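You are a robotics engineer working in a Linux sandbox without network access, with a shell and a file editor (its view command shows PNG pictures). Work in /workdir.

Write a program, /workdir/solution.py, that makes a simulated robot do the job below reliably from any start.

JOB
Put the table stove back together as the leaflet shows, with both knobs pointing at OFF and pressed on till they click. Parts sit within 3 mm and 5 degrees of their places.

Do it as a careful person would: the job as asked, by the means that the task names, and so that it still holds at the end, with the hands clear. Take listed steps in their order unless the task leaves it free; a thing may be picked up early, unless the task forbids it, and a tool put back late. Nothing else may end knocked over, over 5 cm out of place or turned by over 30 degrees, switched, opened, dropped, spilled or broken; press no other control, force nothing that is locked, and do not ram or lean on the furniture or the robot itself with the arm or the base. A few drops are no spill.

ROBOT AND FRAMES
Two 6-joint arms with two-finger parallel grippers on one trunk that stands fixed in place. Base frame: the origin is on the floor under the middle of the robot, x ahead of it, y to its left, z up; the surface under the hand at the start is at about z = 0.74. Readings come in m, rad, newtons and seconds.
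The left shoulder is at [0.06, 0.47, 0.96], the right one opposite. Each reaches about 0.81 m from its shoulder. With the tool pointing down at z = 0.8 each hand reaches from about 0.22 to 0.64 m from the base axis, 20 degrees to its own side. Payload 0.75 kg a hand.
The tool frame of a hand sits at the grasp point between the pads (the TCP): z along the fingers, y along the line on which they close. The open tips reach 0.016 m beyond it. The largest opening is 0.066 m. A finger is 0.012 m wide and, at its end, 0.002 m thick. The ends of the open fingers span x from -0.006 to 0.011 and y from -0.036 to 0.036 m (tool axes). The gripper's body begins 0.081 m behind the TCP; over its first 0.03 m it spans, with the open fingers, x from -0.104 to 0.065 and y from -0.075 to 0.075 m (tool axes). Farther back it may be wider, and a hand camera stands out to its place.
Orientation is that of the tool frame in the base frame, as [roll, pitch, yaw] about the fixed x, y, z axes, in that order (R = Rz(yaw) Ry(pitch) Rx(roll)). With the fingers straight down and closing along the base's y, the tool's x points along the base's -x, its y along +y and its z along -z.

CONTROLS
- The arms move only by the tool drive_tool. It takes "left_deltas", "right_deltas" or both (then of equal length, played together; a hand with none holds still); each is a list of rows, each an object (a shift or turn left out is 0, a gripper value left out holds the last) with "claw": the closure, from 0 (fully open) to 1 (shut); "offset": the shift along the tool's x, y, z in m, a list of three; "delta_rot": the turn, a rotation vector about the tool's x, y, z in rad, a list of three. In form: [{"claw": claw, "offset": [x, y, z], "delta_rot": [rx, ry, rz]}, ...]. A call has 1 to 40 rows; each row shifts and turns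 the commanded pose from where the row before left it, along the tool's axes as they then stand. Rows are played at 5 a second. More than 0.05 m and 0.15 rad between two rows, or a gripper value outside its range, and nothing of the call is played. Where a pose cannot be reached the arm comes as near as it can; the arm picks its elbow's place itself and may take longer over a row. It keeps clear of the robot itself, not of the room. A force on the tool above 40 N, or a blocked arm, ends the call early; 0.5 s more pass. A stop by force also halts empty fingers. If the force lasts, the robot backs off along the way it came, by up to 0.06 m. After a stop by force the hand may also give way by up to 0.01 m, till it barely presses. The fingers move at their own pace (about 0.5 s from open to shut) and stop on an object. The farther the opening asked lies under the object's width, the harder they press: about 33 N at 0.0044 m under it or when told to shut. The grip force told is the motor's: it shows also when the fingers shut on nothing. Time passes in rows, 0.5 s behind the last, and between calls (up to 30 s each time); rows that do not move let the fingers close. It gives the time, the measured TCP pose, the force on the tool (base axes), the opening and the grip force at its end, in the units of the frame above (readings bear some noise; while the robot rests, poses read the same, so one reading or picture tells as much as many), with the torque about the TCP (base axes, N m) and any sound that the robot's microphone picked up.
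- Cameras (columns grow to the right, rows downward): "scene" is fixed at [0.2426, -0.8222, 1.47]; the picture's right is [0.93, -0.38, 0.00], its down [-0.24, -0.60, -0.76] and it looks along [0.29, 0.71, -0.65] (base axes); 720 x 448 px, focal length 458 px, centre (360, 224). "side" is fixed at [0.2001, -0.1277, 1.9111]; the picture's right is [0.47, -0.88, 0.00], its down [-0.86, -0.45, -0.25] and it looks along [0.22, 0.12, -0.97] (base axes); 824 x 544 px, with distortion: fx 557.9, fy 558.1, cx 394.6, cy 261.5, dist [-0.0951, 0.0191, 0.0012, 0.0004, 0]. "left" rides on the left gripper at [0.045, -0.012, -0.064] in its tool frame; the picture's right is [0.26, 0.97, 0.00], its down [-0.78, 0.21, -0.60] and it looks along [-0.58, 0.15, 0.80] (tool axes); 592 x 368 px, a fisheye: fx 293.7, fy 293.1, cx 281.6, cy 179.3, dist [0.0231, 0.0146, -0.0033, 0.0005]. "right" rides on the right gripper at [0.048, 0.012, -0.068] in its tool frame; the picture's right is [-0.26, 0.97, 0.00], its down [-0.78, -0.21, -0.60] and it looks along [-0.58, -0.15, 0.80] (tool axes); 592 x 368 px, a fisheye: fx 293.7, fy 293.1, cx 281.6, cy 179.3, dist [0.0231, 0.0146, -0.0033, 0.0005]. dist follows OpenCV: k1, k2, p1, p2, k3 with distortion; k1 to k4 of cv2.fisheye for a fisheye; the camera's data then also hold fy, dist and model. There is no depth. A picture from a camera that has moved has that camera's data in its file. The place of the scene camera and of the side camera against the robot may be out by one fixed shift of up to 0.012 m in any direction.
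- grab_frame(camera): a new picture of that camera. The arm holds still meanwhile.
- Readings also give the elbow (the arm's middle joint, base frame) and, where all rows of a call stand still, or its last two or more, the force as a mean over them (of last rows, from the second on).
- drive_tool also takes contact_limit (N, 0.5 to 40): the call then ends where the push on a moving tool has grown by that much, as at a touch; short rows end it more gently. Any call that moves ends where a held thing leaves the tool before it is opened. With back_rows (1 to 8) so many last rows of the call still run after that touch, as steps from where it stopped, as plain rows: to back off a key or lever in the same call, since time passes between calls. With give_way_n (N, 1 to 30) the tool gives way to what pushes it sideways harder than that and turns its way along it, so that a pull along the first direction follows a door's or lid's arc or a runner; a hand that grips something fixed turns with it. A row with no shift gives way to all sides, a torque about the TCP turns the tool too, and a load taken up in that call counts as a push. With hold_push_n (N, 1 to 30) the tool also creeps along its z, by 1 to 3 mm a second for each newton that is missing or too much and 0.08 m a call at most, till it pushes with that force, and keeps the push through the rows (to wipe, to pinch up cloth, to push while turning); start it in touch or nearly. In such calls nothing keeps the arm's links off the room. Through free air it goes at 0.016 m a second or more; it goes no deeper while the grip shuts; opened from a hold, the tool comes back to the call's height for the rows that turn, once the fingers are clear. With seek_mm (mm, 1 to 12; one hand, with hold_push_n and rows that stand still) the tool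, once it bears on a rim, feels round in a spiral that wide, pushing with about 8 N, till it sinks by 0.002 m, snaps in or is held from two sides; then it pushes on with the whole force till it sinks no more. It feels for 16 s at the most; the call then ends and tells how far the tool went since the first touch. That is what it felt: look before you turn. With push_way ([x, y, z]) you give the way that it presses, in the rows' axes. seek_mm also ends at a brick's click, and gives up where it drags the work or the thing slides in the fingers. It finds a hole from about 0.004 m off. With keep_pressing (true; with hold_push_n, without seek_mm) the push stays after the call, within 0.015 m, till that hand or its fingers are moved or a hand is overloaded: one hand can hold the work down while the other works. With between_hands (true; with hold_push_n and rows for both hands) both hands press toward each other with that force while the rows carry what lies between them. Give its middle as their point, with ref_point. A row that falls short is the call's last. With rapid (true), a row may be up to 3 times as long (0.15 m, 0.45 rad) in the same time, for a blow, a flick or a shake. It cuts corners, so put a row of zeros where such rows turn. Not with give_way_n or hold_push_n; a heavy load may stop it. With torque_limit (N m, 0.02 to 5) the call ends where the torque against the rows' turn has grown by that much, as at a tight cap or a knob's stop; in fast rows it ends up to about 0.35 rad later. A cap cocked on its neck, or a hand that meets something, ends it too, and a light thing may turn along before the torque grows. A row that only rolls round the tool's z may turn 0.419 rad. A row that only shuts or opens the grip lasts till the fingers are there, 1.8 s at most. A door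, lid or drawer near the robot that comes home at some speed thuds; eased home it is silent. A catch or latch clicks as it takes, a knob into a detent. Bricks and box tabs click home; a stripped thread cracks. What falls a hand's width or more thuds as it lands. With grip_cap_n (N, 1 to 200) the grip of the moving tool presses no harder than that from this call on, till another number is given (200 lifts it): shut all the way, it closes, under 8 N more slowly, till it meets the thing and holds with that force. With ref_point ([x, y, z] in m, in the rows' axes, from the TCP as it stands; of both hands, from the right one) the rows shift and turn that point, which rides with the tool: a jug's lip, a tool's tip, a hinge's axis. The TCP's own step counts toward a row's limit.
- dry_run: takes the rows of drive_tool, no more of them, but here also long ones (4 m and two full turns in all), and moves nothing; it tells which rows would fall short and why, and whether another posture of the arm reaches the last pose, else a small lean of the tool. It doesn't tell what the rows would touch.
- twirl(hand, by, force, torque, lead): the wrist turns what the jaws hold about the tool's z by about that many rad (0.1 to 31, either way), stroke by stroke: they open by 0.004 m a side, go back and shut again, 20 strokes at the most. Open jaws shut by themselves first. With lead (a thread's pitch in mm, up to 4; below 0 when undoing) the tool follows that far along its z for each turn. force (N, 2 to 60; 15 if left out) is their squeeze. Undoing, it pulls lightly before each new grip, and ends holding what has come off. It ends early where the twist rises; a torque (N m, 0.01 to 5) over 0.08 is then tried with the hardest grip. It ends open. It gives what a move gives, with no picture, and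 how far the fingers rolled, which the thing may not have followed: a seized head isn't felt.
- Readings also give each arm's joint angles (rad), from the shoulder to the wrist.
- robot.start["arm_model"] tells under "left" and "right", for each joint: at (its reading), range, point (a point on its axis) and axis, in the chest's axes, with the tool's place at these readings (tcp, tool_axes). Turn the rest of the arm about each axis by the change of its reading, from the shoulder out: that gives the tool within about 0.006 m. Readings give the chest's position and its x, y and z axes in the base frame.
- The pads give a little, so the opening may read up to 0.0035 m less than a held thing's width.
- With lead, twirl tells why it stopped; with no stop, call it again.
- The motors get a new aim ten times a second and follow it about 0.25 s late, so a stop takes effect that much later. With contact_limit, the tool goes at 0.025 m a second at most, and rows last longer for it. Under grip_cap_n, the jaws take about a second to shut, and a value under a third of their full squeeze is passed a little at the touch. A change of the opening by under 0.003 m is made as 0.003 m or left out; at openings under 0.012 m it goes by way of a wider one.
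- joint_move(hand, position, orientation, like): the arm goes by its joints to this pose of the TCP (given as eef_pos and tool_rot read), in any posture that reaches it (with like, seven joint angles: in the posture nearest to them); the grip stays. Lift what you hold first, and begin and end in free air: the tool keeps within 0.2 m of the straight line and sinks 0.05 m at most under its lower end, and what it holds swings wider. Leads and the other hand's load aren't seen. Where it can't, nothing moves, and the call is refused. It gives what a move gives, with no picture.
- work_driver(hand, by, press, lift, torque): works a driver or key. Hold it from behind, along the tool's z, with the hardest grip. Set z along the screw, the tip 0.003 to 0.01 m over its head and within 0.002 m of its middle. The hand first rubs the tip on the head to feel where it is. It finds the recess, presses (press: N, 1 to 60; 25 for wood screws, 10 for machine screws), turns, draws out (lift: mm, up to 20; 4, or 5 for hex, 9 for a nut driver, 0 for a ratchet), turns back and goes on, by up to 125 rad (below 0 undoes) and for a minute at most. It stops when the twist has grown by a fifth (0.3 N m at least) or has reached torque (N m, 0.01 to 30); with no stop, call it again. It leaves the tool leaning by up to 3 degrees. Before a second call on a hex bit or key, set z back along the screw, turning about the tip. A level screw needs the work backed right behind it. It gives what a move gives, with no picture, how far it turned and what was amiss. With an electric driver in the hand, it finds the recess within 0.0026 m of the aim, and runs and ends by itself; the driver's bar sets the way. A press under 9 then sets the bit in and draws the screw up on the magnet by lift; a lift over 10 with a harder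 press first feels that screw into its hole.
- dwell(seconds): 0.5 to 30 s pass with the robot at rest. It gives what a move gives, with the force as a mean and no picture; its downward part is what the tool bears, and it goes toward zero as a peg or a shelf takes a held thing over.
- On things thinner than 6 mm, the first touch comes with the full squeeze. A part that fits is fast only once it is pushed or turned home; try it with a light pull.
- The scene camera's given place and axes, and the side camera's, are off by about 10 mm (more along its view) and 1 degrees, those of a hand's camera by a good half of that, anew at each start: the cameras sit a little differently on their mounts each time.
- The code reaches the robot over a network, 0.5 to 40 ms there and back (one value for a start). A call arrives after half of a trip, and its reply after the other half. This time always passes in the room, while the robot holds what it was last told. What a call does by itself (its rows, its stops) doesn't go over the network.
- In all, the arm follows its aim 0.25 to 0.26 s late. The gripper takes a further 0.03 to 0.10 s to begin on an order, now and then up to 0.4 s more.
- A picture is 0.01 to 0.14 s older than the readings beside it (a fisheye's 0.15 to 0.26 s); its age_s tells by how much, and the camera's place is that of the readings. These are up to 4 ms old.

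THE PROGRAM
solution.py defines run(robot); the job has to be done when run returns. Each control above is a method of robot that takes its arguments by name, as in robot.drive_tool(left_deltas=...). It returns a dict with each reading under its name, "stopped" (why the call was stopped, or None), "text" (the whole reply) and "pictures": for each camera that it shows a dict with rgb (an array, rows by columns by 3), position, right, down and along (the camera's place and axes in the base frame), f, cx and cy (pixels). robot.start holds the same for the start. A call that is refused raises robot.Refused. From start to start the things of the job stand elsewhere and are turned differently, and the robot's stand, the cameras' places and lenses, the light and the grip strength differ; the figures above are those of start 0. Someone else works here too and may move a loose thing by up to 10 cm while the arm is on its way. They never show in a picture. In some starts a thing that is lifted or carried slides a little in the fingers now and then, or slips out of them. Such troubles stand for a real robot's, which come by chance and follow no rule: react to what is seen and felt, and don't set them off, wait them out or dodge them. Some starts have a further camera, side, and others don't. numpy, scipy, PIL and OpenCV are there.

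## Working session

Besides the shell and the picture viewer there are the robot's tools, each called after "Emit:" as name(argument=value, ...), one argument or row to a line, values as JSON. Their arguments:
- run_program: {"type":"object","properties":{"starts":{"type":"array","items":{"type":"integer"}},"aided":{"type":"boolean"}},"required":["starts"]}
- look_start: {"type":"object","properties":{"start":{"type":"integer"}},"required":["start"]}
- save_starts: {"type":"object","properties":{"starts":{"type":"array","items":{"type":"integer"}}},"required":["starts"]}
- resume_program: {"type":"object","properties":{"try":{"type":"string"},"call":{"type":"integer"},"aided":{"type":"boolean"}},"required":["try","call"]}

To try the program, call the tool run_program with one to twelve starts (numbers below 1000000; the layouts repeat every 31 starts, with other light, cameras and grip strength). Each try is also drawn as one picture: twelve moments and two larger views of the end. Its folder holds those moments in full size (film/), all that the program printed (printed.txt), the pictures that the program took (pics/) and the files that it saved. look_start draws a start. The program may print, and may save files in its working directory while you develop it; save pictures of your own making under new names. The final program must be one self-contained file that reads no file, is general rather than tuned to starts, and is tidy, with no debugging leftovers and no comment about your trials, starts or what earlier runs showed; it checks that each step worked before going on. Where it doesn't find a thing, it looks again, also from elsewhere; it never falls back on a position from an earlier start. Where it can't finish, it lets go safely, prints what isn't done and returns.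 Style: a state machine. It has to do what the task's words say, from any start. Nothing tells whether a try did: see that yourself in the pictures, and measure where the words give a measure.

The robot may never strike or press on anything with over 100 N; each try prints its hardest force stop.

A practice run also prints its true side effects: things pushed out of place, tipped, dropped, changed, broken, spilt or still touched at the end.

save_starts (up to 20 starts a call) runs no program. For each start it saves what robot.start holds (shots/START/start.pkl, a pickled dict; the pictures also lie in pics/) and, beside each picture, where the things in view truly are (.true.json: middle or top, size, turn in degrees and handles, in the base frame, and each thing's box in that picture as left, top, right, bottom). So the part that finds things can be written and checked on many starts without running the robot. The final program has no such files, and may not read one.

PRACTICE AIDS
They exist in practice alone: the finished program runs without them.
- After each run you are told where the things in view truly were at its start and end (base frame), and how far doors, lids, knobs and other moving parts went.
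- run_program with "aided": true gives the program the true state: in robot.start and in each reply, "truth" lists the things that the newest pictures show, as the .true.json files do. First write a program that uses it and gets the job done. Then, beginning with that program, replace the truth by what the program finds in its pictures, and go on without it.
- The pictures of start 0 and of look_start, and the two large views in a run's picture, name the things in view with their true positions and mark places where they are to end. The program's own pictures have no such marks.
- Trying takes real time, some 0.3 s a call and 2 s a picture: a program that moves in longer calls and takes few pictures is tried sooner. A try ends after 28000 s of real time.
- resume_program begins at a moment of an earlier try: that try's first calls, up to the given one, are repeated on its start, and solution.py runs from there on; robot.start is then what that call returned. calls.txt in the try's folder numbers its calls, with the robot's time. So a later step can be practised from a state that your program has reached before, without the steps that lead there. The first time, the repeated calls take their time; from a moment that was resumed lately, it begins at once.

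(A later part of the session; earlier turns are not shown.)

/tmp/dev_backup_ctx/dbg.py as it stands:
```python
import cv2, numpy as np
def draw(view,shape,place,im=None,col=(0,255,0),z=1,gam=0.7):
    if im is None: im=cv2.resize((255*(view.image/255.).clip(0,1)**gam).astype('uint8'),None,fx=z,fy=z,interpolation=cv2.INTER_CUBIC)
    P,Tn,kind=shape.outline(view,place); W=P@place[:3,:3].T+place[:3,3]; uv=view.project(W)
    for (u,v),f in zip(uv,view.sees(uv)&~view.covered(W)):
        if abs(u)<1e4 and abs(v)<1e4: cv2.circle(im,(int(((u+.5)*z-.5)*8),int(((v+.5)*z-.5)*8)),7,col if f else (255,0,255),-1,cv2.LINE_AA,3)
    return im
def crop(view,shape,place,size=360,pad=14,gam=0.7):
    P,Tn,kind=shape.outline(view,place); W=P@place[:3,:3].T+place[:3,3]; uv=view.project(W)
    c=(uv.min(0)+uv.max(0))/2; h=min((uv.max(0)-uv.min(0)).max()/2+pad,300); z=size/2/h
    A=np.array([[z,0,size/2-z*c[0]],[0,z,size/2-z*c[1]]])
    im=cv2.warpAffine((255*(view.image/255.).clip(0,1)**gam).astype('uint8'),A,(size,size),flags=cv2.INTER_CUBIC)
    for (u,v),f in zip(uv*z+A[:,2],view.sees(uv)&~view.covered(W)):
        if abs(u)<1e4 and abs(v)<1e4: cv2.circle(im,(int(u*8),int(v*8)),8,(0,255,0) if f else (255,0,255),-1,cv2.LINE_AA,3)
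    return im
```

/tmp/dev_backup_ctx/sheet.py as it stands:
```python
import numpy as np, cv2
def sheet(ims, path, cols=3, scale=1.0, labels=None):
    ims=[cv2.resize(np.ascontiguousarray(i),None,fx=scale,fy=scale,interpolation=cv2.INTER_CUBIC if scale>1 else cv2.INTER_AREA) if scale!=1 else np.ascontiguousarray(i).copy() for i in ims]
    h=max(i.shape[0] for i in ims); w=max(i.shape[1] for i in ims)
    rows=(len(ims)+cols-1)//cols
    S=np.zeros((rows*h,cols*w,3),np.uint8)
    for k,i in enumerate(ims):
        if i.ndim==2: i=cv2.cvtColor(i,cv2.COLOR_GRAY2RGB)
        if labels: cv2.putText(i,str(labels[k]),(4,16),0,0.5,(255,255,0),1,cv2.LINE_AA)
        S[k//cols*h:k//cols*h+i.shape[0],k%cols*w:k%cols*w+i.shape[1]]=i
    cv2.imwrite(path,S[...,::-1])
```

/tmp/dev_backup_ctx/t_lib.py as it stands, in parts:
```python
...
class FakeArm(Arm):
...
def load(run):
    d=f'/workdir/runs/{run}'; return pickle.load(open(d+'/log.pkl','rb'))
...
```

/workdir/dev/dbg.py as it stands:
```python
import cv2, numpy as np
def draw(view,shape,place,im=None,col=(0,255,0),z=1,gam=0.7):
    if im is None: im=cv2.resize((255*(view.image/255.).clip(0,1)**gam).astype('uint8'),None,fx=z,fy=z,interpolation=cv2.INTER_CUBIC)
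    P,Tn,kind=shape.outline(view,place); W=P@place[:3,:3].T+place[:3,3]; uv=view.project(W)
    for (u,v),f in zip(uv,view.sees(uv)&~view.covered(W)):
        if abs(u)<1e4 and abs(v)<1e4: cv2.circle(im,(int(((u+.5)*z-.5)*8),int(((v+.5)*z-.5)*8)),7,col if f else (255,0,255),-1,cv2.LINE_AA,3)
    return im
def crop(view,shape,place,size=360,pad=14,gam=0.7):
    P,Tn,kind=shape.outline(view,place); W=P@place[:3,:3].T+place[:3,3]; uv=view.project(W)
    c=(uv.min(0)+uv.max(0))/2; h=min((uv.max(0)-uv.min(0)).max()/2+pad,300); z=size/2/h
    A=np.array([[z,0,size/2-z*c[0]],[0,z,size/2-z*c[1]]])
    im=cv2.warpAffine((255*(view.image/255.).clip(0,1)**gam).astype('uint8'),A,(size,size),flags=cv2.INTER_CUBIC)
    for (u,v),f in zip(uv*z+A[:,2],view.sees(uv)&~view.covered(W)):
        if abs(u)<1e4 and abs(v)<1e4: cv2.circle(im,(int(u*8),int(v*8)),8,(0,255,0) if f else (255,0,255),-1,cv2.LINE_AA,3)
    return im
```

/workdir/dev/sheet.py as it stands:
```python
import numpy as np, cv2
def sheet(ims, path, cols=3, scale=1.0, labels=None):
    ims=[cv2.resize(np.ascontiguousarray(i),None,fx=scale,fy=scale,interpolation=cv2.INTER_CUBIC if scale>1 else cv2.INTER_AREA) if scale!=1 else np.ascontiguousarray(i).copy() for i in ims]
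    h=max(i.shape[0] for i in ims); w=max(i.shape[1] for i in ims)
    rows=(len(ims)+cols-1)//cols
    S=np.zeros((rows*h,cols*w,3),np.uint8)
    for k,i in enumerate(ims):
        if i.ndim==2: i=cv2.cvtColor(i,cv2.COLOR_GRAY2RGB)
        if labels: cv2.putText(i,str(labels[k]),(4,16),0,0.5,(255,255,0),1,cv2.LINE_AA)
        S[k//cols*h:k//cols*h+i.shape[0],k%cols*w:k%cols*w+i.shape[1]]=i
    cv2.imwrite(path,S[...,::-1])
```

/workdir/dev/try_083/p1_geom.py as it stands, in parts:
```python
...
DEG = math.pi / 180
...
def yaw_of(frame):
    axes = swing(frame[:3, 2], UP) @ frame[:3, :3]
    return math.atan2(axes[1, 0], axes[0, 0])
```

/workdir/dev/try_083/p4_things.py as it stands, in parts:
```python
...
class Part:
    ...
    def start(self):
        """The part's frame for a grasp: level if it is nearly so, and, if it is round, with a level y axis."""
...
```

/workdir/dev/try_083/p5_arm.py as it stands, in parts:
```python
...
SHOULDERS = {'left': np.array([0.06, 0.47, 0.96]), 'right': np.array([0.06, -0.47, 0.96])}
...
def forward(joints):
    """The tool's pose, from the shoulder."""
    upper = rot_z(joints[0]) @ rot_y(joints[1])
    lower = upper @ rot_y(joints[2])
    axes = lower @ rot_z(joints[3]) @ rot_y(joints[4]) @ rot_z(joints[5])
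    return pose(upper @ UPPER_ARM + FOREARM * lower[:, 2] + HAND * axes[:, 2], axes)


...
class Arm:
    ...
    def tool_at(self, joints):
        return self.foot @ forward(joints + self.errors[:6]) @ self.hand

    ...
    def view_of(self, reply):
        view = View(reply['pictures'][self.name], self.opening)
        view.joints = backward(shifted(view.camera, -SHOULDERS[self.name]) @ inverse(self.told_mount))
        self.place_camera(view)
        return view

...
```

View /tmp/a1.png

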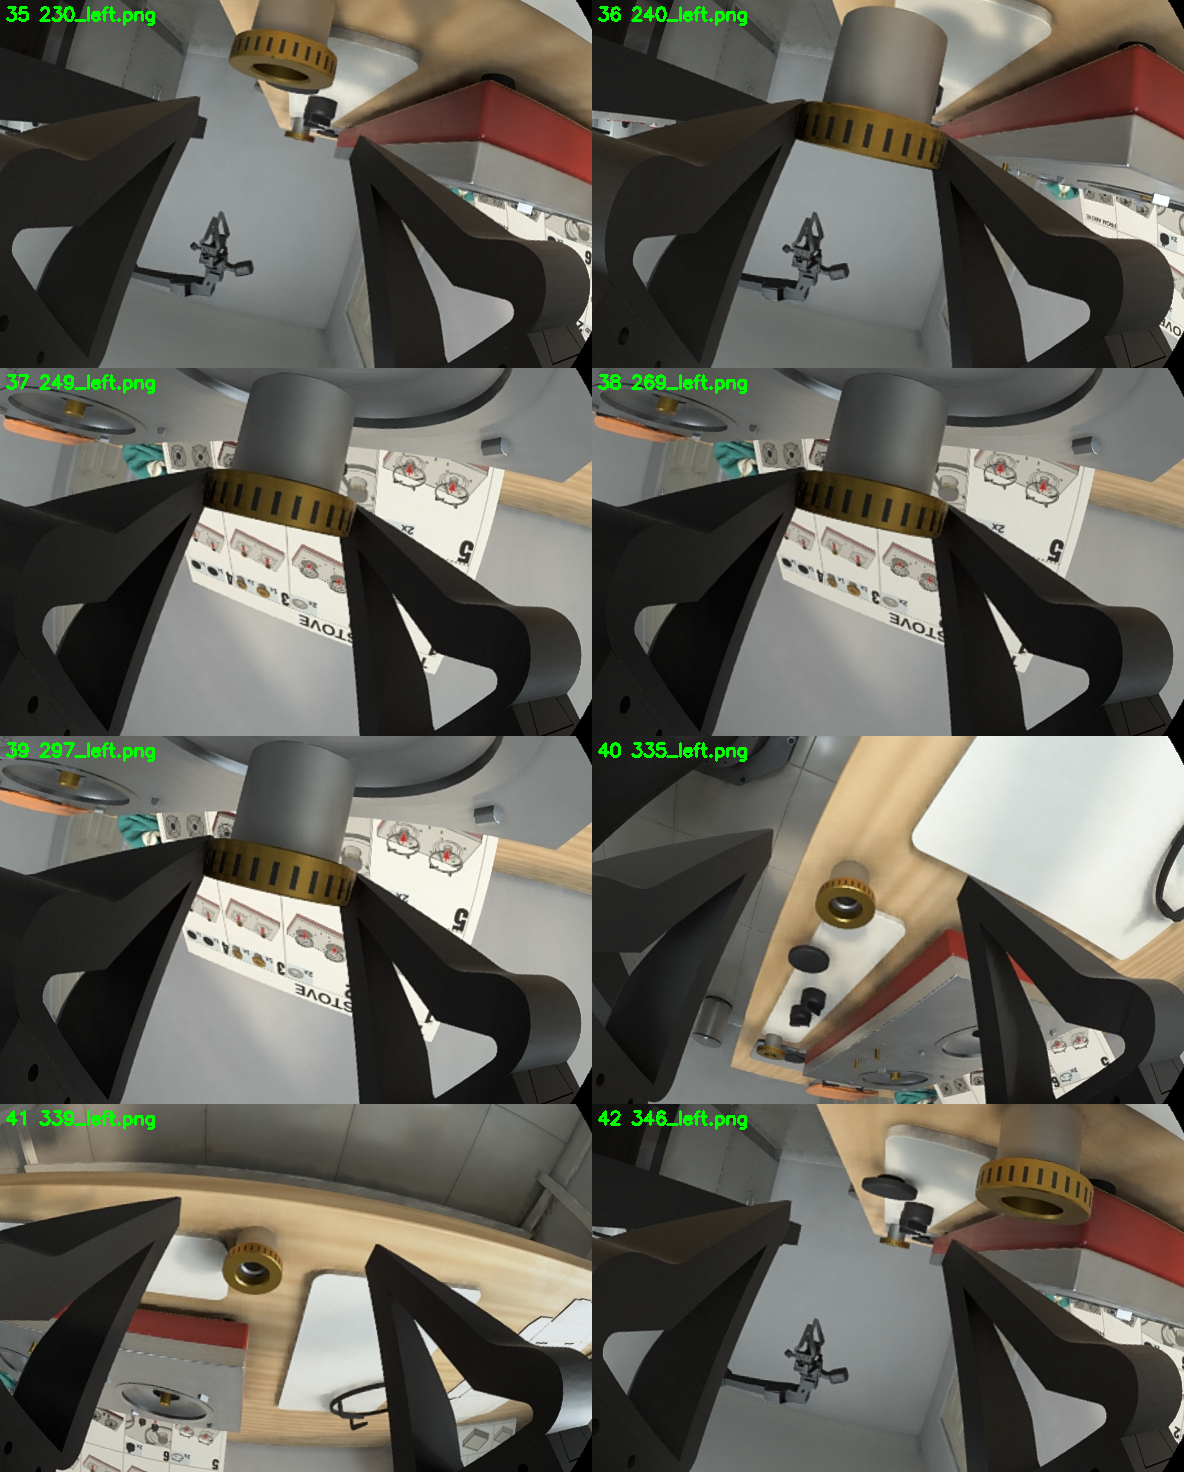

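View /tmp/a2.png

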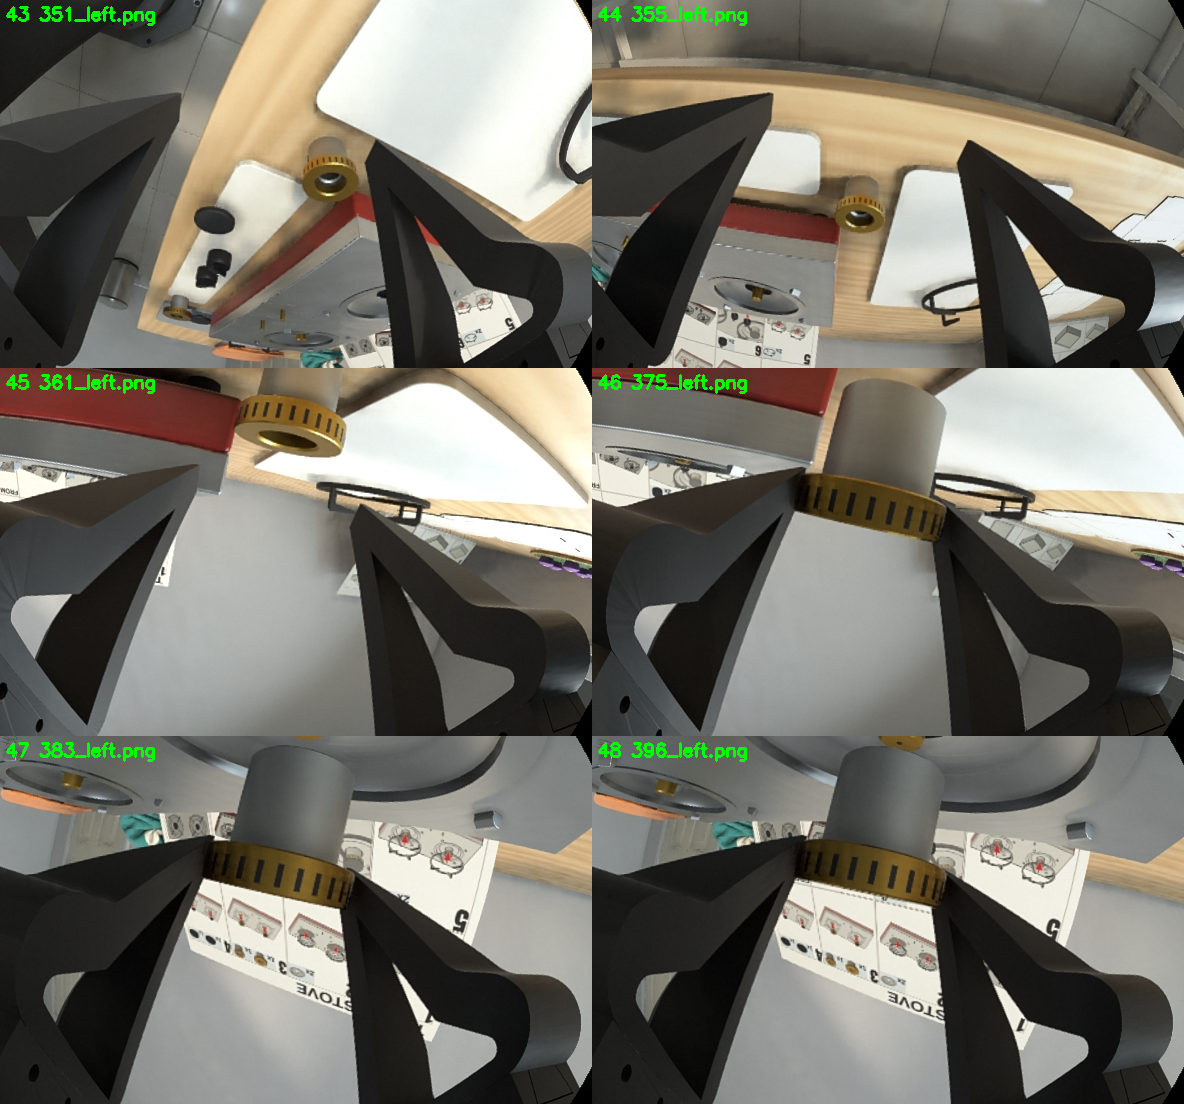

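```bash
cd /workdir/dev; cat p5_arm.py; cat hooks.py; cat t_lib.py
```

```text
# ---------------------------------------------------------------------------
# The arms
# ---------------------------------------------------------------------------

SHOULDERS = {'left': np.array([0.06, 0.47, 0.96]), 'right': np.array([0.06, -0.47, 0.96])}
UPPER_ARM, FOREARM, HAND = np.array([0.06, 0.0, 0.3]), 0.3, 0.1997
FULL_OPENING, FULL_SQUEEZE, GENTLE_SQUEEZE = 0.066, 200, 11
JOINT_LOW = np.array([-2.9, -1.7, 0.3, -2.9, 0.12, -2.9])
JOINT_HIGH = np.array([2.9, 1.21, 2.7, 2.9, 2.1, 2.9])
# Friction: the idle way of a joint's command when it reverses, and the least jump that the joint makes.
JOINT_PLAY = np.array([9, 21, 9, 1, 0, 6]) * 0.001
JOINT_JUMP = np.array([2.5, 4, 6, 7, 7, 9]) * 0.001
# Joint zeros, shift and tilt of the arm's foot, shift and turn of the hand: how far each may be out.
ERROR_SIZES = np.array([0.025, 0.02, 0.02, 0.05, 0.04, 0.05] + [0.006] * 3 + [0.007] * 2 + [0.001] * 3 + [0.003] * 3)


def forward(joints):
    """The tool's pose, from the shoulder."""
    upper = rot_z(joints[0]) @ rot_y(joints[1])
    lower = upper @ rot_y(joints[2])
    axes = lower @ rot_z(joints[3]) @ rot_y(joints[4]) @ rot_z(joints[5])
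    return pose(upper @ UPPER_ARM + FOREARM * lower[:, 2] + HAND * axes[:, 2], axes)


def backward(frames):
    """The joint angles for tool poses, from the shoulder. Out of reach, the elbow is straight."""
    axes = frames[..., :3, :3]
    x, y, z = np.moveaxis(frames[..., :3, 3] - HAND * axes[..., 2], -1, 0)
    upper, crook = norm(UPPER_ARM), math.atan2(UPPER_ARM[0], UPPER_ARM[2])
    bend = np.arccos(np.clip((x * x + y * y + z * z - upper ** 2 - FOREARM ** 2) / (2 * upper * FOREARM), -1, 1))
    rise = np.arctan2(np.hypot(x, y), z) - np.arctan2(FOREARM * np.sin(bend), upper + FOREARM * np.cos(bend))
    turn, pitch = np.arctan2(y, x), rise + bend
    along = np.stack([np.cos(turn) * np.sin(pitch), np.sin(turn) * np.sin(pitch), np.cos(pitch)], -1)
    across = np.stack([-np.sin(turn), np.cos(turn), 0 * turn], -1)
    wrist = np.stack([np.cross(across, along), across, along], -2) @ axes
    return np.stack([turn, rise - crook, bend + crook, np.arctan2(wrist[..., 1, 2], wrist[..., 0, 2]),
                     np.arccos(np.clip(wrist[..., 2, 2], -1, 1)), np.arctan2(wrist[..., 2, 1], -wrist[..., 2, 0])], -1)


class Arm:
    """One arm. Its readings are corrected by the fitted errors, and its commands lead by the joints' friction."""

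    def __init__(self, robot, name):
        self.robot, self.name, self.sounds = robot, name, ''
        self.set_errors(np.zeros(len(ERROR_SIZES)))
        self.read(robot.start)
        self.command = self.joints.copy()
        self.ways = np.zeros(6)
        self.home = pose([0.3, SHOULDERS[name][1], 1.03], tool_axes(0))
        camera = View(robot.start['pictures'][name], self.opening).camera
        self.told_mount = self.mount = inverse(forward(self.joints)) @ shifted(camera, -SHOULDERS[name])

    def set_errors(self, errors):
        self.errors = errors
        self.foot = pose(SHOULDERS[self.name] + errors[6:9], rot([*errors[9:11], 0]))
        self.hand = nudged(np.eye(4), errors[11:])

    def tool_at(self, joints):
        return self.foot @ forward(joints + self.errors[:6]) @ self.hand

    def joints_for(self, tools):
        return backward(inverse(self.foot) @ tools @ inverse(self.hand)) - self.errors[:6]

    def freedom(self, tools):
        """How far the joints stay from their limits, from a straight elbow and from a straight wrist."""
        joints = self.joints_for(tools)
        return np.minimum(joints - JOINT_LOW - np.maximum(-self.errors[:6], 0), JOINT_HIGH - joints).min(-1)

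    def wrist(self, tool):
        """The wrist's place, from the shoulder."""
        return apply(tool, [0, 0, -HAND]) - self.foot[:3, 3]

    def drawn_in(self, tool, reach):
        """The tool pose, shifted level till the wrist is within that reach of the shoulder."""
        x, y, z = self.wrist(tool)
        share = math.sqrt(max(reach ** 2 - z ** 2, 0)) / math.hypot(x, y)
        return shifted(tool, min(share - 1, 0) * np.array([x, y, 0]))

    @property
    def tool(self):
        return self.tool_at(self.joints)

    def read(self, reply):
        axes = Rotation.from_euler('xyz', reply[self.name + '_tool_rot']).as_matrix()
        self.joints = backward(pose(np.array(reply[self.name + '_eef_pos']) - SHOULDERS[self.name], axes))
        self.opening = reply[self.name + '_grip_width']
        self.squeeze = reply[self.name + '_gripper_force']  #dbg
        self.force = np.array(reply[self.name + '_contact_force'])
        self.reply, self.sounds = reply, self.sounds + str(reply.get('heard') or '')

    def heard_click(self):
        return 'snap' in self.sounds or 'click' in self.sounds

    def drive(self, rows, **options):
        self.read(self.robot.drive_tool(**{self.name + '_deltas': rows}, **options))
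        if self.reply['stopped']:
            self.command, self.ways = self.joints.copy(), np.zeros(6)
        return not self.reply['stopped']

    def follow(self, path):
        """Passes through the joint angles of the path, one a row. Tells whether the arm went unhindered."""
        expected, rows = self.joints.copy(), []
        for joints in path:
            moves = abs(joints - expected) > 0.6 * JOINT_JUMP
            ways = np.where(moves, np.sign(joints - expected), self.ways)
            command = self.command + moves * (joints - expected) + (ways - self.ways) * JOINT_PLAY / 2
            command = np.clip(command, JOINT_LOW - 0.07, JOINT_HIGH + 0.01)
            step = difference(forward(self.command), forward(command))
            pieces = int(max(norm(step[:3]) / 0.049, norm(step[3:]) / 0.149)) + 1
            rows += [{'offset': (rot(-step[3:] * k / pieces) @ step[:3] / pieces).tolist(),
                      'delta_rot': (step[3:] / pieces).tolist()} for k in range(pieces)]
            self.command, self.ways, expected = command, ways, np.where(moves, joints, expected)
        rows.append({'offset': [0, 0, 0]})
        return all(self.drive(rows[first:first + 40]) for first in range(0, len(rows), 40))

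    def sweep(self, joints):
        """Goes to the joint angles by the joints, with a soft start and a soft end."""
        start = self.joints
        tools = [forward(start + share * (joints - start)) for share in np.linspace(0, 1, 9)]
        steps = np.array([difference(a, b) for a, b in zip(tools, tools[1:])])
        count = 2 + int(8 * max(np.linalg.norm(steps[:, :3], axis=1).max() / 0.028,
                                np.linalg.norm(steps[:, 3:], axis=1).max() / 0.09, abs(joints - start).max() / 0.8))
        shares = (1 - np.cos(np.linspace(0, math.pi, count + 1)[1:])) / 2
        return self.follow(start + shares[:, None] * (joints - start))

    def glide(self, target, pace):
        """Goes to the pose in a straight line."""
        start = self.tool
        step = difference(start, target)
        count = 1 + int(max(norm(step[:3]), norm(step[3:]) * 0.2) / pace)
        tools = np.array([blend(start, target, (k + 1) / count) for k in range(count)])
        return self.freedom(tools).min() > -0.07 and self.follow(self.joints_for(tools))

    def miss(self, target, point, joints):
        """How far a point of the tool lies from its target, and how far the tool is turned from it."""
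        tool = self.tool_at(joints)
        return np.concatenate([apply(target, point) - apply(tool, point), rotvec(target[:3, :3] @ tool[:3, :3].T)])

    def settle(self, target, point, slack, tries=10):
        """Corrects the pose in free air, by the joints whose jumps suit best, till it is within the slack."""
        for _ in range(tries):
            miss = self.miss(target, point, self.joints) / slack
            if norm(miss) < 1:
                return True
            beside = np.stack([self.miss(target, point, self.joints + 1e-4 * e) / slack for e in np.eye(6)], 1)
            gains = (miss[:, None] - beside) / 1e-4
            scatter = ((gains * JOINT_JUMP * 0.4) ** 2).sum(0)
            best, choice = miss @ miss, None
            for used in np.array(list(itertools.product((0, 1), repeat=6))[1:], bool):
                turns, active = np.zeros(6), gains[:, used]
                turns[used] = np.linalg.solve(active.T @ active + 100 * np.eye(used.sum()), active.T @ miss)
                turns = np.sign(turns) * np.clip(abs(turns), JOINT_JUMP, 0.05)
                left = norm(miss - gains @ turns) ** 2 + scatter[used].sum()
                if left < best:
                    best, choice = left, turns
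            if choice is None or not self.follow(self.joints + np.array([[0.6], [1]]) * choice):
                break
        return norm(self.miss(target, point, self.joints) / slack) < 2

    def seek(self, force):
        """Presses straight down, feeling round for the hole."""
        down = -self.tool[2, :3]
        self.drive([{'offset': [0, 0, 0]}] * 3, hold_push_n=force, seek_mm=4, push_way=down.tolist())
        self.command, self.ways = self.joints.copy(), np.zeros(6)

    def bear_down(self, force):
        """Presses straight down, giving way to the sides. Tells whether the arm went unhindered."""
        down = -self.tool[2, :3]
        return self.drive([{'offset': [0, 0, 0]}] * 8, hold_push_n=force, give_way_n=1.5, push_way=down.tolist())

    def ease_off(self):
        """Takes a downward push off the tool, leaving the tool where it is."""
        up = self.tool[2, :3]
        self.drive([{'offset': (0.004 * up).tolist()}] * 8, contact_limit=3)
        self.command, self.ways = self.joints.copy(), np.zeros(6)

    def grip(self, opening, squeeze=FULL_SQUEEZE):
        return self.drive([{'claw': min(max(1 - opening / FULL_OPENING, 0.0), 1.0)}], grip_cap_n=squeeze)

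    def look(self):
        """A picture of the hand's camera, taken at rest."""
        self.read(self.robot.dwell(seconds=0.5))
        return self.view_of(self.robot.grab_frame(camera=self.name))

    def view_of(self, reply):
        view = View(reply['pictures'][self.name], self.opening)
        view.joints = backward(shifted(view.camera, -SHOULDERS[self.name]) @ inverse(self.told_mount))
        self.place_camera(view)
        return view

    def place_camera(self, view):
        view.camera = self.tool_at(view.joints) @ self.mount
        view.mask_fingers(self.mount)

    def find_mount(self, views):
        """Fits the camera's place on the hand to the fingers in the views."""
        for view in views:
            view.camera, view.clear = np.eye(4), view.field
        told = inverse(self.told_mount)
        places = grid(told, span(0.012, 0.0015), span(0.012, 0.0015), span(0.02, 0.002))
        scores = sum(view.scan(Fingers.outline(view, told), places, 2) for view in views[:3])
        starts = peaks(places, scores, 4, 0.003)
        fits = [fit(views, Fingers, place, 0.006, 0.007, (6, 4, 3, 2, 2), told) for place in starts]
        best = max(fits, key=lambda found: found.met, default=Fit(told))
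        self.mount = inverse(best.place)
        for view in views:
            self.place_camera(view)
        return best.quality > 0.6


import pickle, time
np.set_printoptions(suppress=True, precision=1, linewidth=200)
LOG = dict(lines=[], pics=[], keeps=[]); JOB = []
NAMES = {'small cap': 'small burner cap', 'large cap': 'large burner cap', 'knob': 'stove knob'}
def note(*a, quiet=False):
    t = JOB[0].arms[0].reply['time'] if JOB else 0
    if JOB: t = max(x.reply['time'] for x in JOB[0].arms)
    LOG['lines'].append(f'{t:5.0f} p{len(LOG["pics"])-1} ' + ' '.join(str(x) for x in a))
def keep(view, kind, place, tag):
    LOG['keeps'].append(dict(pic=view.index, kind=getattr(kind, 'name', 'stove'), place=place, tag=tag, camera=view.camera))
def note_fit(job, part, found, tag):
    c = apply(inverse(job.room.stove) @ found.place, part.kind.middle) * 1000
    o = f'  {tag} {part} s{found.score:.2f} q{found.quality:.2f}/{found.met} at {c} tilt {tilt_of(found.place)/DEG:.0f}'
    if part.place is not None and tag != 'adopt': o += f' moved {(apply(found.place, part.kind.middle) - apply(part.place, part.kind.middle))*1000}'
    note(o); LOG['keeps'].append(dict(pic=len(LOG['pics'])-1, kind=part.kind.name, place=found.place, tag=tag))
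def true_of(job, view, kind, near):
    T = LOG['pics'][view.index]['truth']
    if not T: return ''
    st = [t for t in T if t['name'] == 'table stove']
    if st: LOG['true_stove'] = pose([*st[0]['centre'][:2], STOVE_Z], rot_z((st[0]['yaw'] + 90) * DEG))
    if 'true_stove' not in LOG: return ''
    S = LOG['true_stove']; c = apply(inverse(job.room.stove) @ near, kind.middle)
    ts = [t for t in T if t['name'] == NAMES.get(kind.name, kind.name)]
    if not ts: return ' TRUE none'
    t = min(ts, key=lambda t: norm(apply(inverse(S), t['centre']) - c))
    return f" TRUE {(apply(inverse(S), t['centre']) - c) * 1000} tilt {t['tilt']} yaw {wrap((t['yaw'] + 90) * DEG - yaw_of(S)) / DEG:.0f} z {(t['foot_top_z'][0] - STOVE_Z) * 1000:.0f}"
def note_after(job, view, found):
    k = job.part.kind; g = job.plan.goal; S = inverse(job.room.stove)
    off = (apply(S @ found.place, k.height * UP) - apply(S @ (job.part.seat(job.room.stove) if job.plan.final else g), k.height * UP)) * 1000
    note(f'  after q{found.quality:.2f}/{found.met} {off} tilt {tilt_of(found.place)/DEG:.1f} yaw {yaw_of(S @ found.place)/DEG:.1f}' + true_of(job, view, k, job.part.seat(job.room.stove) if job.plan.final else g))
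    keep(view, k, found.place, 'after')
_view_of = Arm.view_of
def view_of(self, reply):
    v = _view_of(self, reply); v.index = len(LOG['pics'])
    p = dict(reply['pictures'][self.name]); p['rgb'] = cv2.imencode('.png', p['rgb'])[1]
    LOG['pics'].append(dict(pic=p, arm=self.name, opening=self.opening, camera=v.camera, mount=self.mount, joints=v.joints, stove=JOB[0].room.stove if JOB else None, truth=reply.get('truth')))
    return v
Arm.view_of = view_of
_read = Arm.read
def read(self, reply):
    _read(self, reply)
    if 'left the tool' in str(reply.get('stopped')): note('  SLIP', JOB[0].part, apply(inverse(JOB[0].room.stove) @ self.tool, PAD) * 1000, 'z', self.tool[:3, 2] * 10, f'w {self.opening*1000:.1f}')
    if reply.get('stopped') or reply.get('heard'): note('  !!', self.name, reply.get('stopped'), reply.get('heard'))
Arm.read = read
def run(robot):
    job = Job(robot); JOB.append(job); t0 = time.process_time()
    try:
        job.run()
    finally:
        LOG['stove'] = job.room.stove; LOG['arms'] = {a.name: (a.errors, a.mount, a.told_mount) for a in job.arms}
        LOG['parts'] = [(str(p), p.place, p.seated, p.tries) for p in job.room.parts]
        open('notes.txt', 'w').write('\n'.join(LOG['lines']) + '\n'); pickle.dump(LOG, open('log.pkl', 'wb'))
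        print('tries', [p.tries for p in job.room.parts], f'cpu {time.process_time()-t0:.0f}')
import sys,pickle,time,os
for f in ('p1_geom','p2_shape','p3_view','p4_things','p5_arm','p6_room','p7_find'): exec(open(f'/workdir/dev/{f}.py').read())
sys.path.insert(0,'/workdir'); sys.path.insert(0,'/workdir/dev'); os.chdir('/workdir')
from summ2 import truth
from sheet import sheet
from dbg import draw,crop
np.set_printoptions(suppress=True,precision=1,linewidth=170)
NAMES={'drip bowl':'drip bowl','small burner':'small burner','large burner':'large burner','small cap':'small burner cap','large cap':'large burner cap','pan support':'pan support','knob':'stove knob'}
def survey(s):
    d=pickle.load(open(f'runs/011_start{s}/survey.pkl','rb')); views=[]
    for n in ('left','right'):
        a=Arm.__new__(Arm); a.name=n; e,a.mount,a.told_mount=d['arms'][n]; a.set_errors(e)
        for p,o in d['raw'][n][6:]: a.opening=o; views.append(a.view_of({'pictures':{n:p}}))
    return views,d['stove']
class FakeArm(Arm):
    def __init__(s,n,e=None):
        s.name=n; s.set_errors(np.zeros(17) if e is None else e); s.home=pose([0.3,SHOULDERS[n][1],1.03],tool_axes(0)); s.joints=s.joints_for(s.home); s.opening=.066
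def true_place(t,kind,way=None):
    yaw=(t['yaw']+90)*DEG; ax=rot_z(yaw)
    if t['tilt']: ax=rot_z(yaw if way is None else way)@rot_y(t['tilt']*DEG)@(rot_z(yaw-way) if way is not None else np.eye(3))
    return pose(np.array(t['centre'])-ax@kind.middle,ax)
def true_room(s,way=None):
    T=truth(s); r=Room(); st=[t for t in T if t['name']=='table stove'][0]; r.stove=pose([*st['centre'][:2],STOVE_Z],rot_z((st['yaw']+90)*DEG))
    for p in r.parts:
        t=max((t for t in T if t['name']==NAMES[p.kind.name]),key=lambda t:t['centre'][1]*(1 if p.side=='left' else -1)); p.place=true_place(t,p.kind,way)
    return r
def lean_of(T): return math.acos(-T[2,2])/DEG
import glob
KINDS={k.name:k for k in (BOWL,*BURNERS.values(),*CAPS.values(),SUPPORT,KNOB)}
def load(run):
    d=f'/workdir/runs/{run}'; return pickle.load(open(d+'/log.pkl','rb'))
def getview(L,i):
    e=L['pics'][i]; p=dict(e['pic']); p['rgb']=cv2.imdecode(p['rgb'],1); v=View(p,e['opening']); v.camera=e['camera']; v.mask_fingers(e['mount']); v.tool=e['camera']@inverse(e['mount']); v.index=i; return v
def true_parts(L,i):
    """(kind, place, tilt) in the program's frame for the things in picture i (tilt direction unknown)"""
    T=L['pics'][i]['truth'] or []; st=[t for e in L['pics'] if e['truth'] for t in e['truth'] if t['name']=='table stove'][0]
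    W=L['stove']@inverse(pose([st['centre'][0]+.0005,st['centre'][1],STOVE_Z],rot_z((st['yaw']+90)*DEG))); inv={v:k for k,v in NAMES.items()}
    return [(KINDS[inv[t['name']]],apply(W,t['centre']),t) for t in T if t['name'] in inv]
```

```bash
cd /workdir/dev; cat > ../solution.py <<'E'
import numpy as np
def run(robot):
    s = robot.start
    print(s['text'][:900])
    r = robot.grab_frame(camera='left')
    for t in r['truth']:
        if t['name'] in ('table stove', 'small burner', 'drip bowl'): print(t)
    r = robot.grab_frame(camera='side')
    for t in r['truth']:
        if t['name'] in ('table stove', 'small burner', 'drip bowl'): print(t)
E
```

```text
(no output)
```

Emit:
resume_program(
  try="083_start227",
  call=227,
  aided=true,
)

```text
start 227: the program ran to its end; ended at 376 s after 2 calls; force stops 0; side effects: stove burner small is still touched; picture: runs/085_start227/film.png
truly, at the start (base frame, m): table stove middle [0.66, -0.1, 0.782], turned -90.0 degrees; drip bowl middle [0.528, 0.289, 0.757], turned -88.0 degrees; pan support middle [0.742, 0.374, 0.766], turned 74.0 degrees; small burner middle [0.43, 0.135, 0.76], turned 89.0 degrees; small burner cap middle [0.431, 0.02, 0.755], turned 116.0 degrees; drip bowl middle [0.478, -0.535, 0.757], turned -6.0 degrees; pan support middle [0.698, -0.465, 0.767], turned -45.0 degrees; large burner middle [0.453, -0.301, 0.768], turned -45.0 degrees; large burner cap middle [0.519, -0.402, 0.755], turned -9.0 degrees; stove knob middle [0.465, -0.069, 0.762], turned -125.0 degrees; stove knob middle [0.465, -0.131, 0.762], turned -55.0 degrees; narrow white board middle [0.465, -0.1, 0.744], turned -90.0 degrees; long white board middle [0.628, 0.292, 0.744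], turned -88.0 degrees
truly, at the end (base frame, m): table stove middle [0.66, -0.1, 0.782], turned -90.0 degrees; drip bowl middle [0.687, 0.021, 0.8], turned -165.0 degrees; pan support middle [0.742, 0.374, 0.766], turned 74.0 degrees; small burner middle [0.688, 0.022, 0.83], turned 149.0 degrees; small burner cap middle [0.431, 0.02, 0.755], turned 116.0 degrees; drip bowl middle [0.686, -0.222, 0.8], turned 94.0 degrees; pan support middle [0.698, -0.465, 0.767], turned -45.0 degrees; large burner middle [0.453, -0.301, 0.768], turned -45.0 degrees; large burner cap middle [0.519, -0.401, 0.755], turned -9.0 degrees; stove knob middle [0.465, -0.069, 0.762], turned -125.0 degrees; stove knob middle [0.465, -0.131, 0.762], turned -55.0 degrees; stove leaflet middle [0.927, -0.104, 0.873], turned -92.0 degrees; narrow white board middle [0.465, -0.1, 0.744], turned -90.0 degrees; long white board middle [0.629, 0.292, 0.744], turned -88.0 degrees; long grey board middle [0.61, -0.465, 0.744], turned -90.0 degrees
truly, parts that move: white cake box right side turns from 90 (shut) to 0 (open) degrees: -0 at the start, -0 to -0 on the way, -0 at the end; white cake box right front ear turns from 90 (shut) to 0 (open) degrees: -0 at the start, -0 to -0 on the way, -0 at the end; white cake box inner wall turns from 90 (shut) to 0 (open) degrees: -0 at the start, -0 to -0 on the way, -0 at the end; white cake box wall top turns from 90 (shut) to 0 (open) degrees: -0 at the start, -0 to -0 on the way, -0 at the end; white cake box front wall turns from 90 (shut) to 0 (open) degrees: -0 at the start, -0 to -0 on the way, -0 at the end; white cake box right back ear turns from 90 (shut) to 0 (open) degrees: 0 at the start, 0 to 0 on the way, 0 at the end; white cake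 box right lid wing turns from 90 (shut) to 0 (open) degrees: 0 at the start, 0 to 0 on the way, 0 at the end
time: 375.9
left_eef_pos: [0.6785, 0.0163, 0.8461]
left_tool_rot: [3.079, 1.002, 2.365]
left_contact_force: [-3.9, 3.1, 0.4]
left_moment: [0.17, 0.14, -0.09]
left_grip_width: 0.0447
left_gripper_force: 28.1
left_joint angles: [0.613, 1.237, 0.0, 0.496, 0.187, 0.415, -0.26]
left_elbow: [0.3078, 0.2961, 1.002]
right_eef_pos: [0.3016, -0.456, 1.0291]
right_tool_rot: [3.035, -0.024, 3.091]
right_contact_force: [-0.8, -0.4, -0.5]
right_moment: [0.02, -0.02, 0.02]
right_grip_width: 0.066
right_gripper_force: 0.1
right_joint angles: [-0.03, -0.368, 0.0, 2.053, 0.106, 1.482, 0.01]
right_elbow: [0.007, -0.468, 1.261]
left joints allow a turn about the tool's z of: [2.793, -3.316]
chest position: [0.0, -0.0001, 0.9599]
chest axes: [[1.0, 0.0, 0.0], [0.0, 1.0, 0.0], [0.0, 0.0, 1.0]]
{'name': 'table stove', 'centre': [0.66, -0.1, 0.782], 'size': [0.47, 0.26, 0.084], 'yaw': -90.0, 'tilt': 0, 'foot_top_z': [0.74, 0.824]}
{'name': 'drip bowl', 'centre': [0.687, 0.021, 0.8], 'size': [0.15, 0.15, 0.019], 'yaw': -165.0, 'tilt': 0, 'foot_top_z': [0.791, 0.81]}
{'name': 'small burner', 'centre': [0.688, 0.022, 0.83], 'size': [0.046, 0.046, 0.041], 'yaw': 149.0, 'tilt': 1, 'foot_top_z': [0.809, 0.851]}
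{'name': 'drip bowl', 'centre': [0.686, -0.222, 0.8], 'size': [0.15, 0.15, 0.019], 'yaw': 94.0, 'tilt': 0, 'foot_top_z': [0.791, 0.81]}
{'name': 'table stove', 'centre': [0.66, -0.1, 0.782], 'size': [0.47, 0.26, 0.084], 'yaw': -90.0, 'tilt': 0, 'foot_top_z': [0.74, 0.824]}
{'name': 'drip bowl', 'centre': [0.687, 0.021, 0.8], 'size': [0.15, 0.15, 0.019], 'yaw': -165.0, 'tilt': 0, 'foot_top_z': [0.791, 0.81]}
{'name': 'small burner', 'centre': [0.688, 0.022, 0.83], 'size': [0.046, 0.046, 0.041], 'yaw': 149.0, 'tilt': 1, 'foot_top_z': [0.809, 0.851]}
{'name': 'drip bowl', 'centre': [0.686, -0.222, 0.8], 'size': [0.15, 0.15, 0.019], 'yaw': 94.0, 'tilt': 0, 'foot_top_z': [0.791, 0.81]}
```

```bash
cd /workdir/dev; export OMP_NUM_THREADS=1; cat > t_227.py <<'E'
from t_lib import *
np.set_printoptions(precision=3)
L=load('084_start227'); e,m,t=L['arms']['left']; print('errors',e); print('stove',L['stove'][:3,3],yaw_of(L['stove'])/DEG)
for i in (35,36,37,46,47,54,58,59): print(i,L['pics'][i]['joints'])
import json
a=FakeArm('left',e); a.mount,a.told_mount=m,t
fs=sorted(glob.glob('/workdir/runs/083_start227/pics/*.json'))
for i in (36,37,38,39,47,48):
    p=json.load(open(fs[i])); p['rgb']=cv2.imread(fs[i][:-4]+'png')[...,::-1]; a.opening=.0447
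    v=a.view_of({'pictures':{'left':p}}); print(i,v.joints,a.tool_at(v.joints)[:3,3])
j=np.array([0.613,1.237,0.496,0.187,0.415,-0.26]); print(a.tool_at(j)[:3,3], SHOULDERS['left']+forward(j)[:3,3])
E
python t_227.py; python - <<'E'
import pickle
s=pickle.load(open(sorted(__import__('glob').glob('/workdir/shots/*/start.pkl'))[0],'rb'))
print([ (j['range']) for j in s['arm_model']['left']['joints']] if 'joints' in s['arm_model']['left'] else s['arm_model']['left'])
E
```

```text
errors [ 0.009 -0.005  0.009 -0.056 -0.034  0.017  0.002 -0.001  0.    -0.005 -0.002 -0.001  0.001  0.001 -0.001 -0.002  0.   ]
stove [ 0.664 -0.108  0.808] -0.47346117414802896
35 [-0.389  0.692  1.729 -1.282  1.079  2.294]
36 [-0.609  1.173  0.567 -0.195  0.403  0.266]
37 [-0.608  0.942  0.97  -0.358  0.223  0.445]
46 [-0.615  1.17   0.598 -0.202  0.391  0.275]
47 [-0.609  0.947  0.991 -0.472  0.21   0.561]
54 [-0.587  1.164  0.385 -0.119  0.942  0.273]
58 [-0.588  0.964  0.849 -0.237  0.514  0.408]
59 [-0.579  0.972  0.841 -0.319  0.542  0.468]
36 [-0.389  0.688  1.737 -1.288  1.08   2.305] [0.436 0.138 0.829]
37 [-0.611  1.209  0.49  -0.175  0.459  0.251] [0.687 0.018 0.872]
38 [-0.613  1.196  0.512 -0.17   0.445  0.239] [0.686 0.018 0.874]
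39 [-0.613  1.216  0.476 -0.131  0.468  0.211] [0.688 0.02  0.871]
47 [-0.612  1.185  0.551 -0.17   0.418  0.25 ] [0.685 0.021 0.869]
48 [-0.614  1.213  0.49  -0.15   0.477  0.222] [0.684 0.019 0.866]
[0.682 0.926 0.849] [0.679 0.923 0.846]
{'at': [1.04004, 0.13823, 0.0, 1.31982, 0.0007, 1.70449, 1.03725], 'range': [[-3.05433, 3.05433], [-1.81514, 1.22173], [0.0, 0.0], [0.03491, 3.10669], [-3.05433, 3.05433], [-1.8326, 2.19911], [-3.05433, 3.05433]], 'point': [[0.06, 0.47, -0.048], [0.06, 0.47, 0.0], [0.06, 0.47, 0.0], [0.1108, 0.3835, 0.2889], [0.2114, 0.2121, 0.3114], [0.2617, 0.1264, 0.3227], [0.2605, 0.1283, 0.218]], 'axis': [[0.0, 0.0, -1.0], [0.8624, 0.5062, 0.0], [0.0, 0.0, 0.0], [0.8624, 0.5062, 0.0], [-0.503, 0.8569, -0.1125], [0.8625, 0.5061, -0.0006], [0.0111, -0.0177, 0.9998]], 'slides': [False, False, False, False, False, False, False], 'tcp': [0.2595, 0.1299, 0.123], 'tool_axes': [[-0.9999, 0.0019, 0.0104], [0.0021, 0.9998, 0.0176], [-0.0103, 0.0177, -0.9998]]}
```

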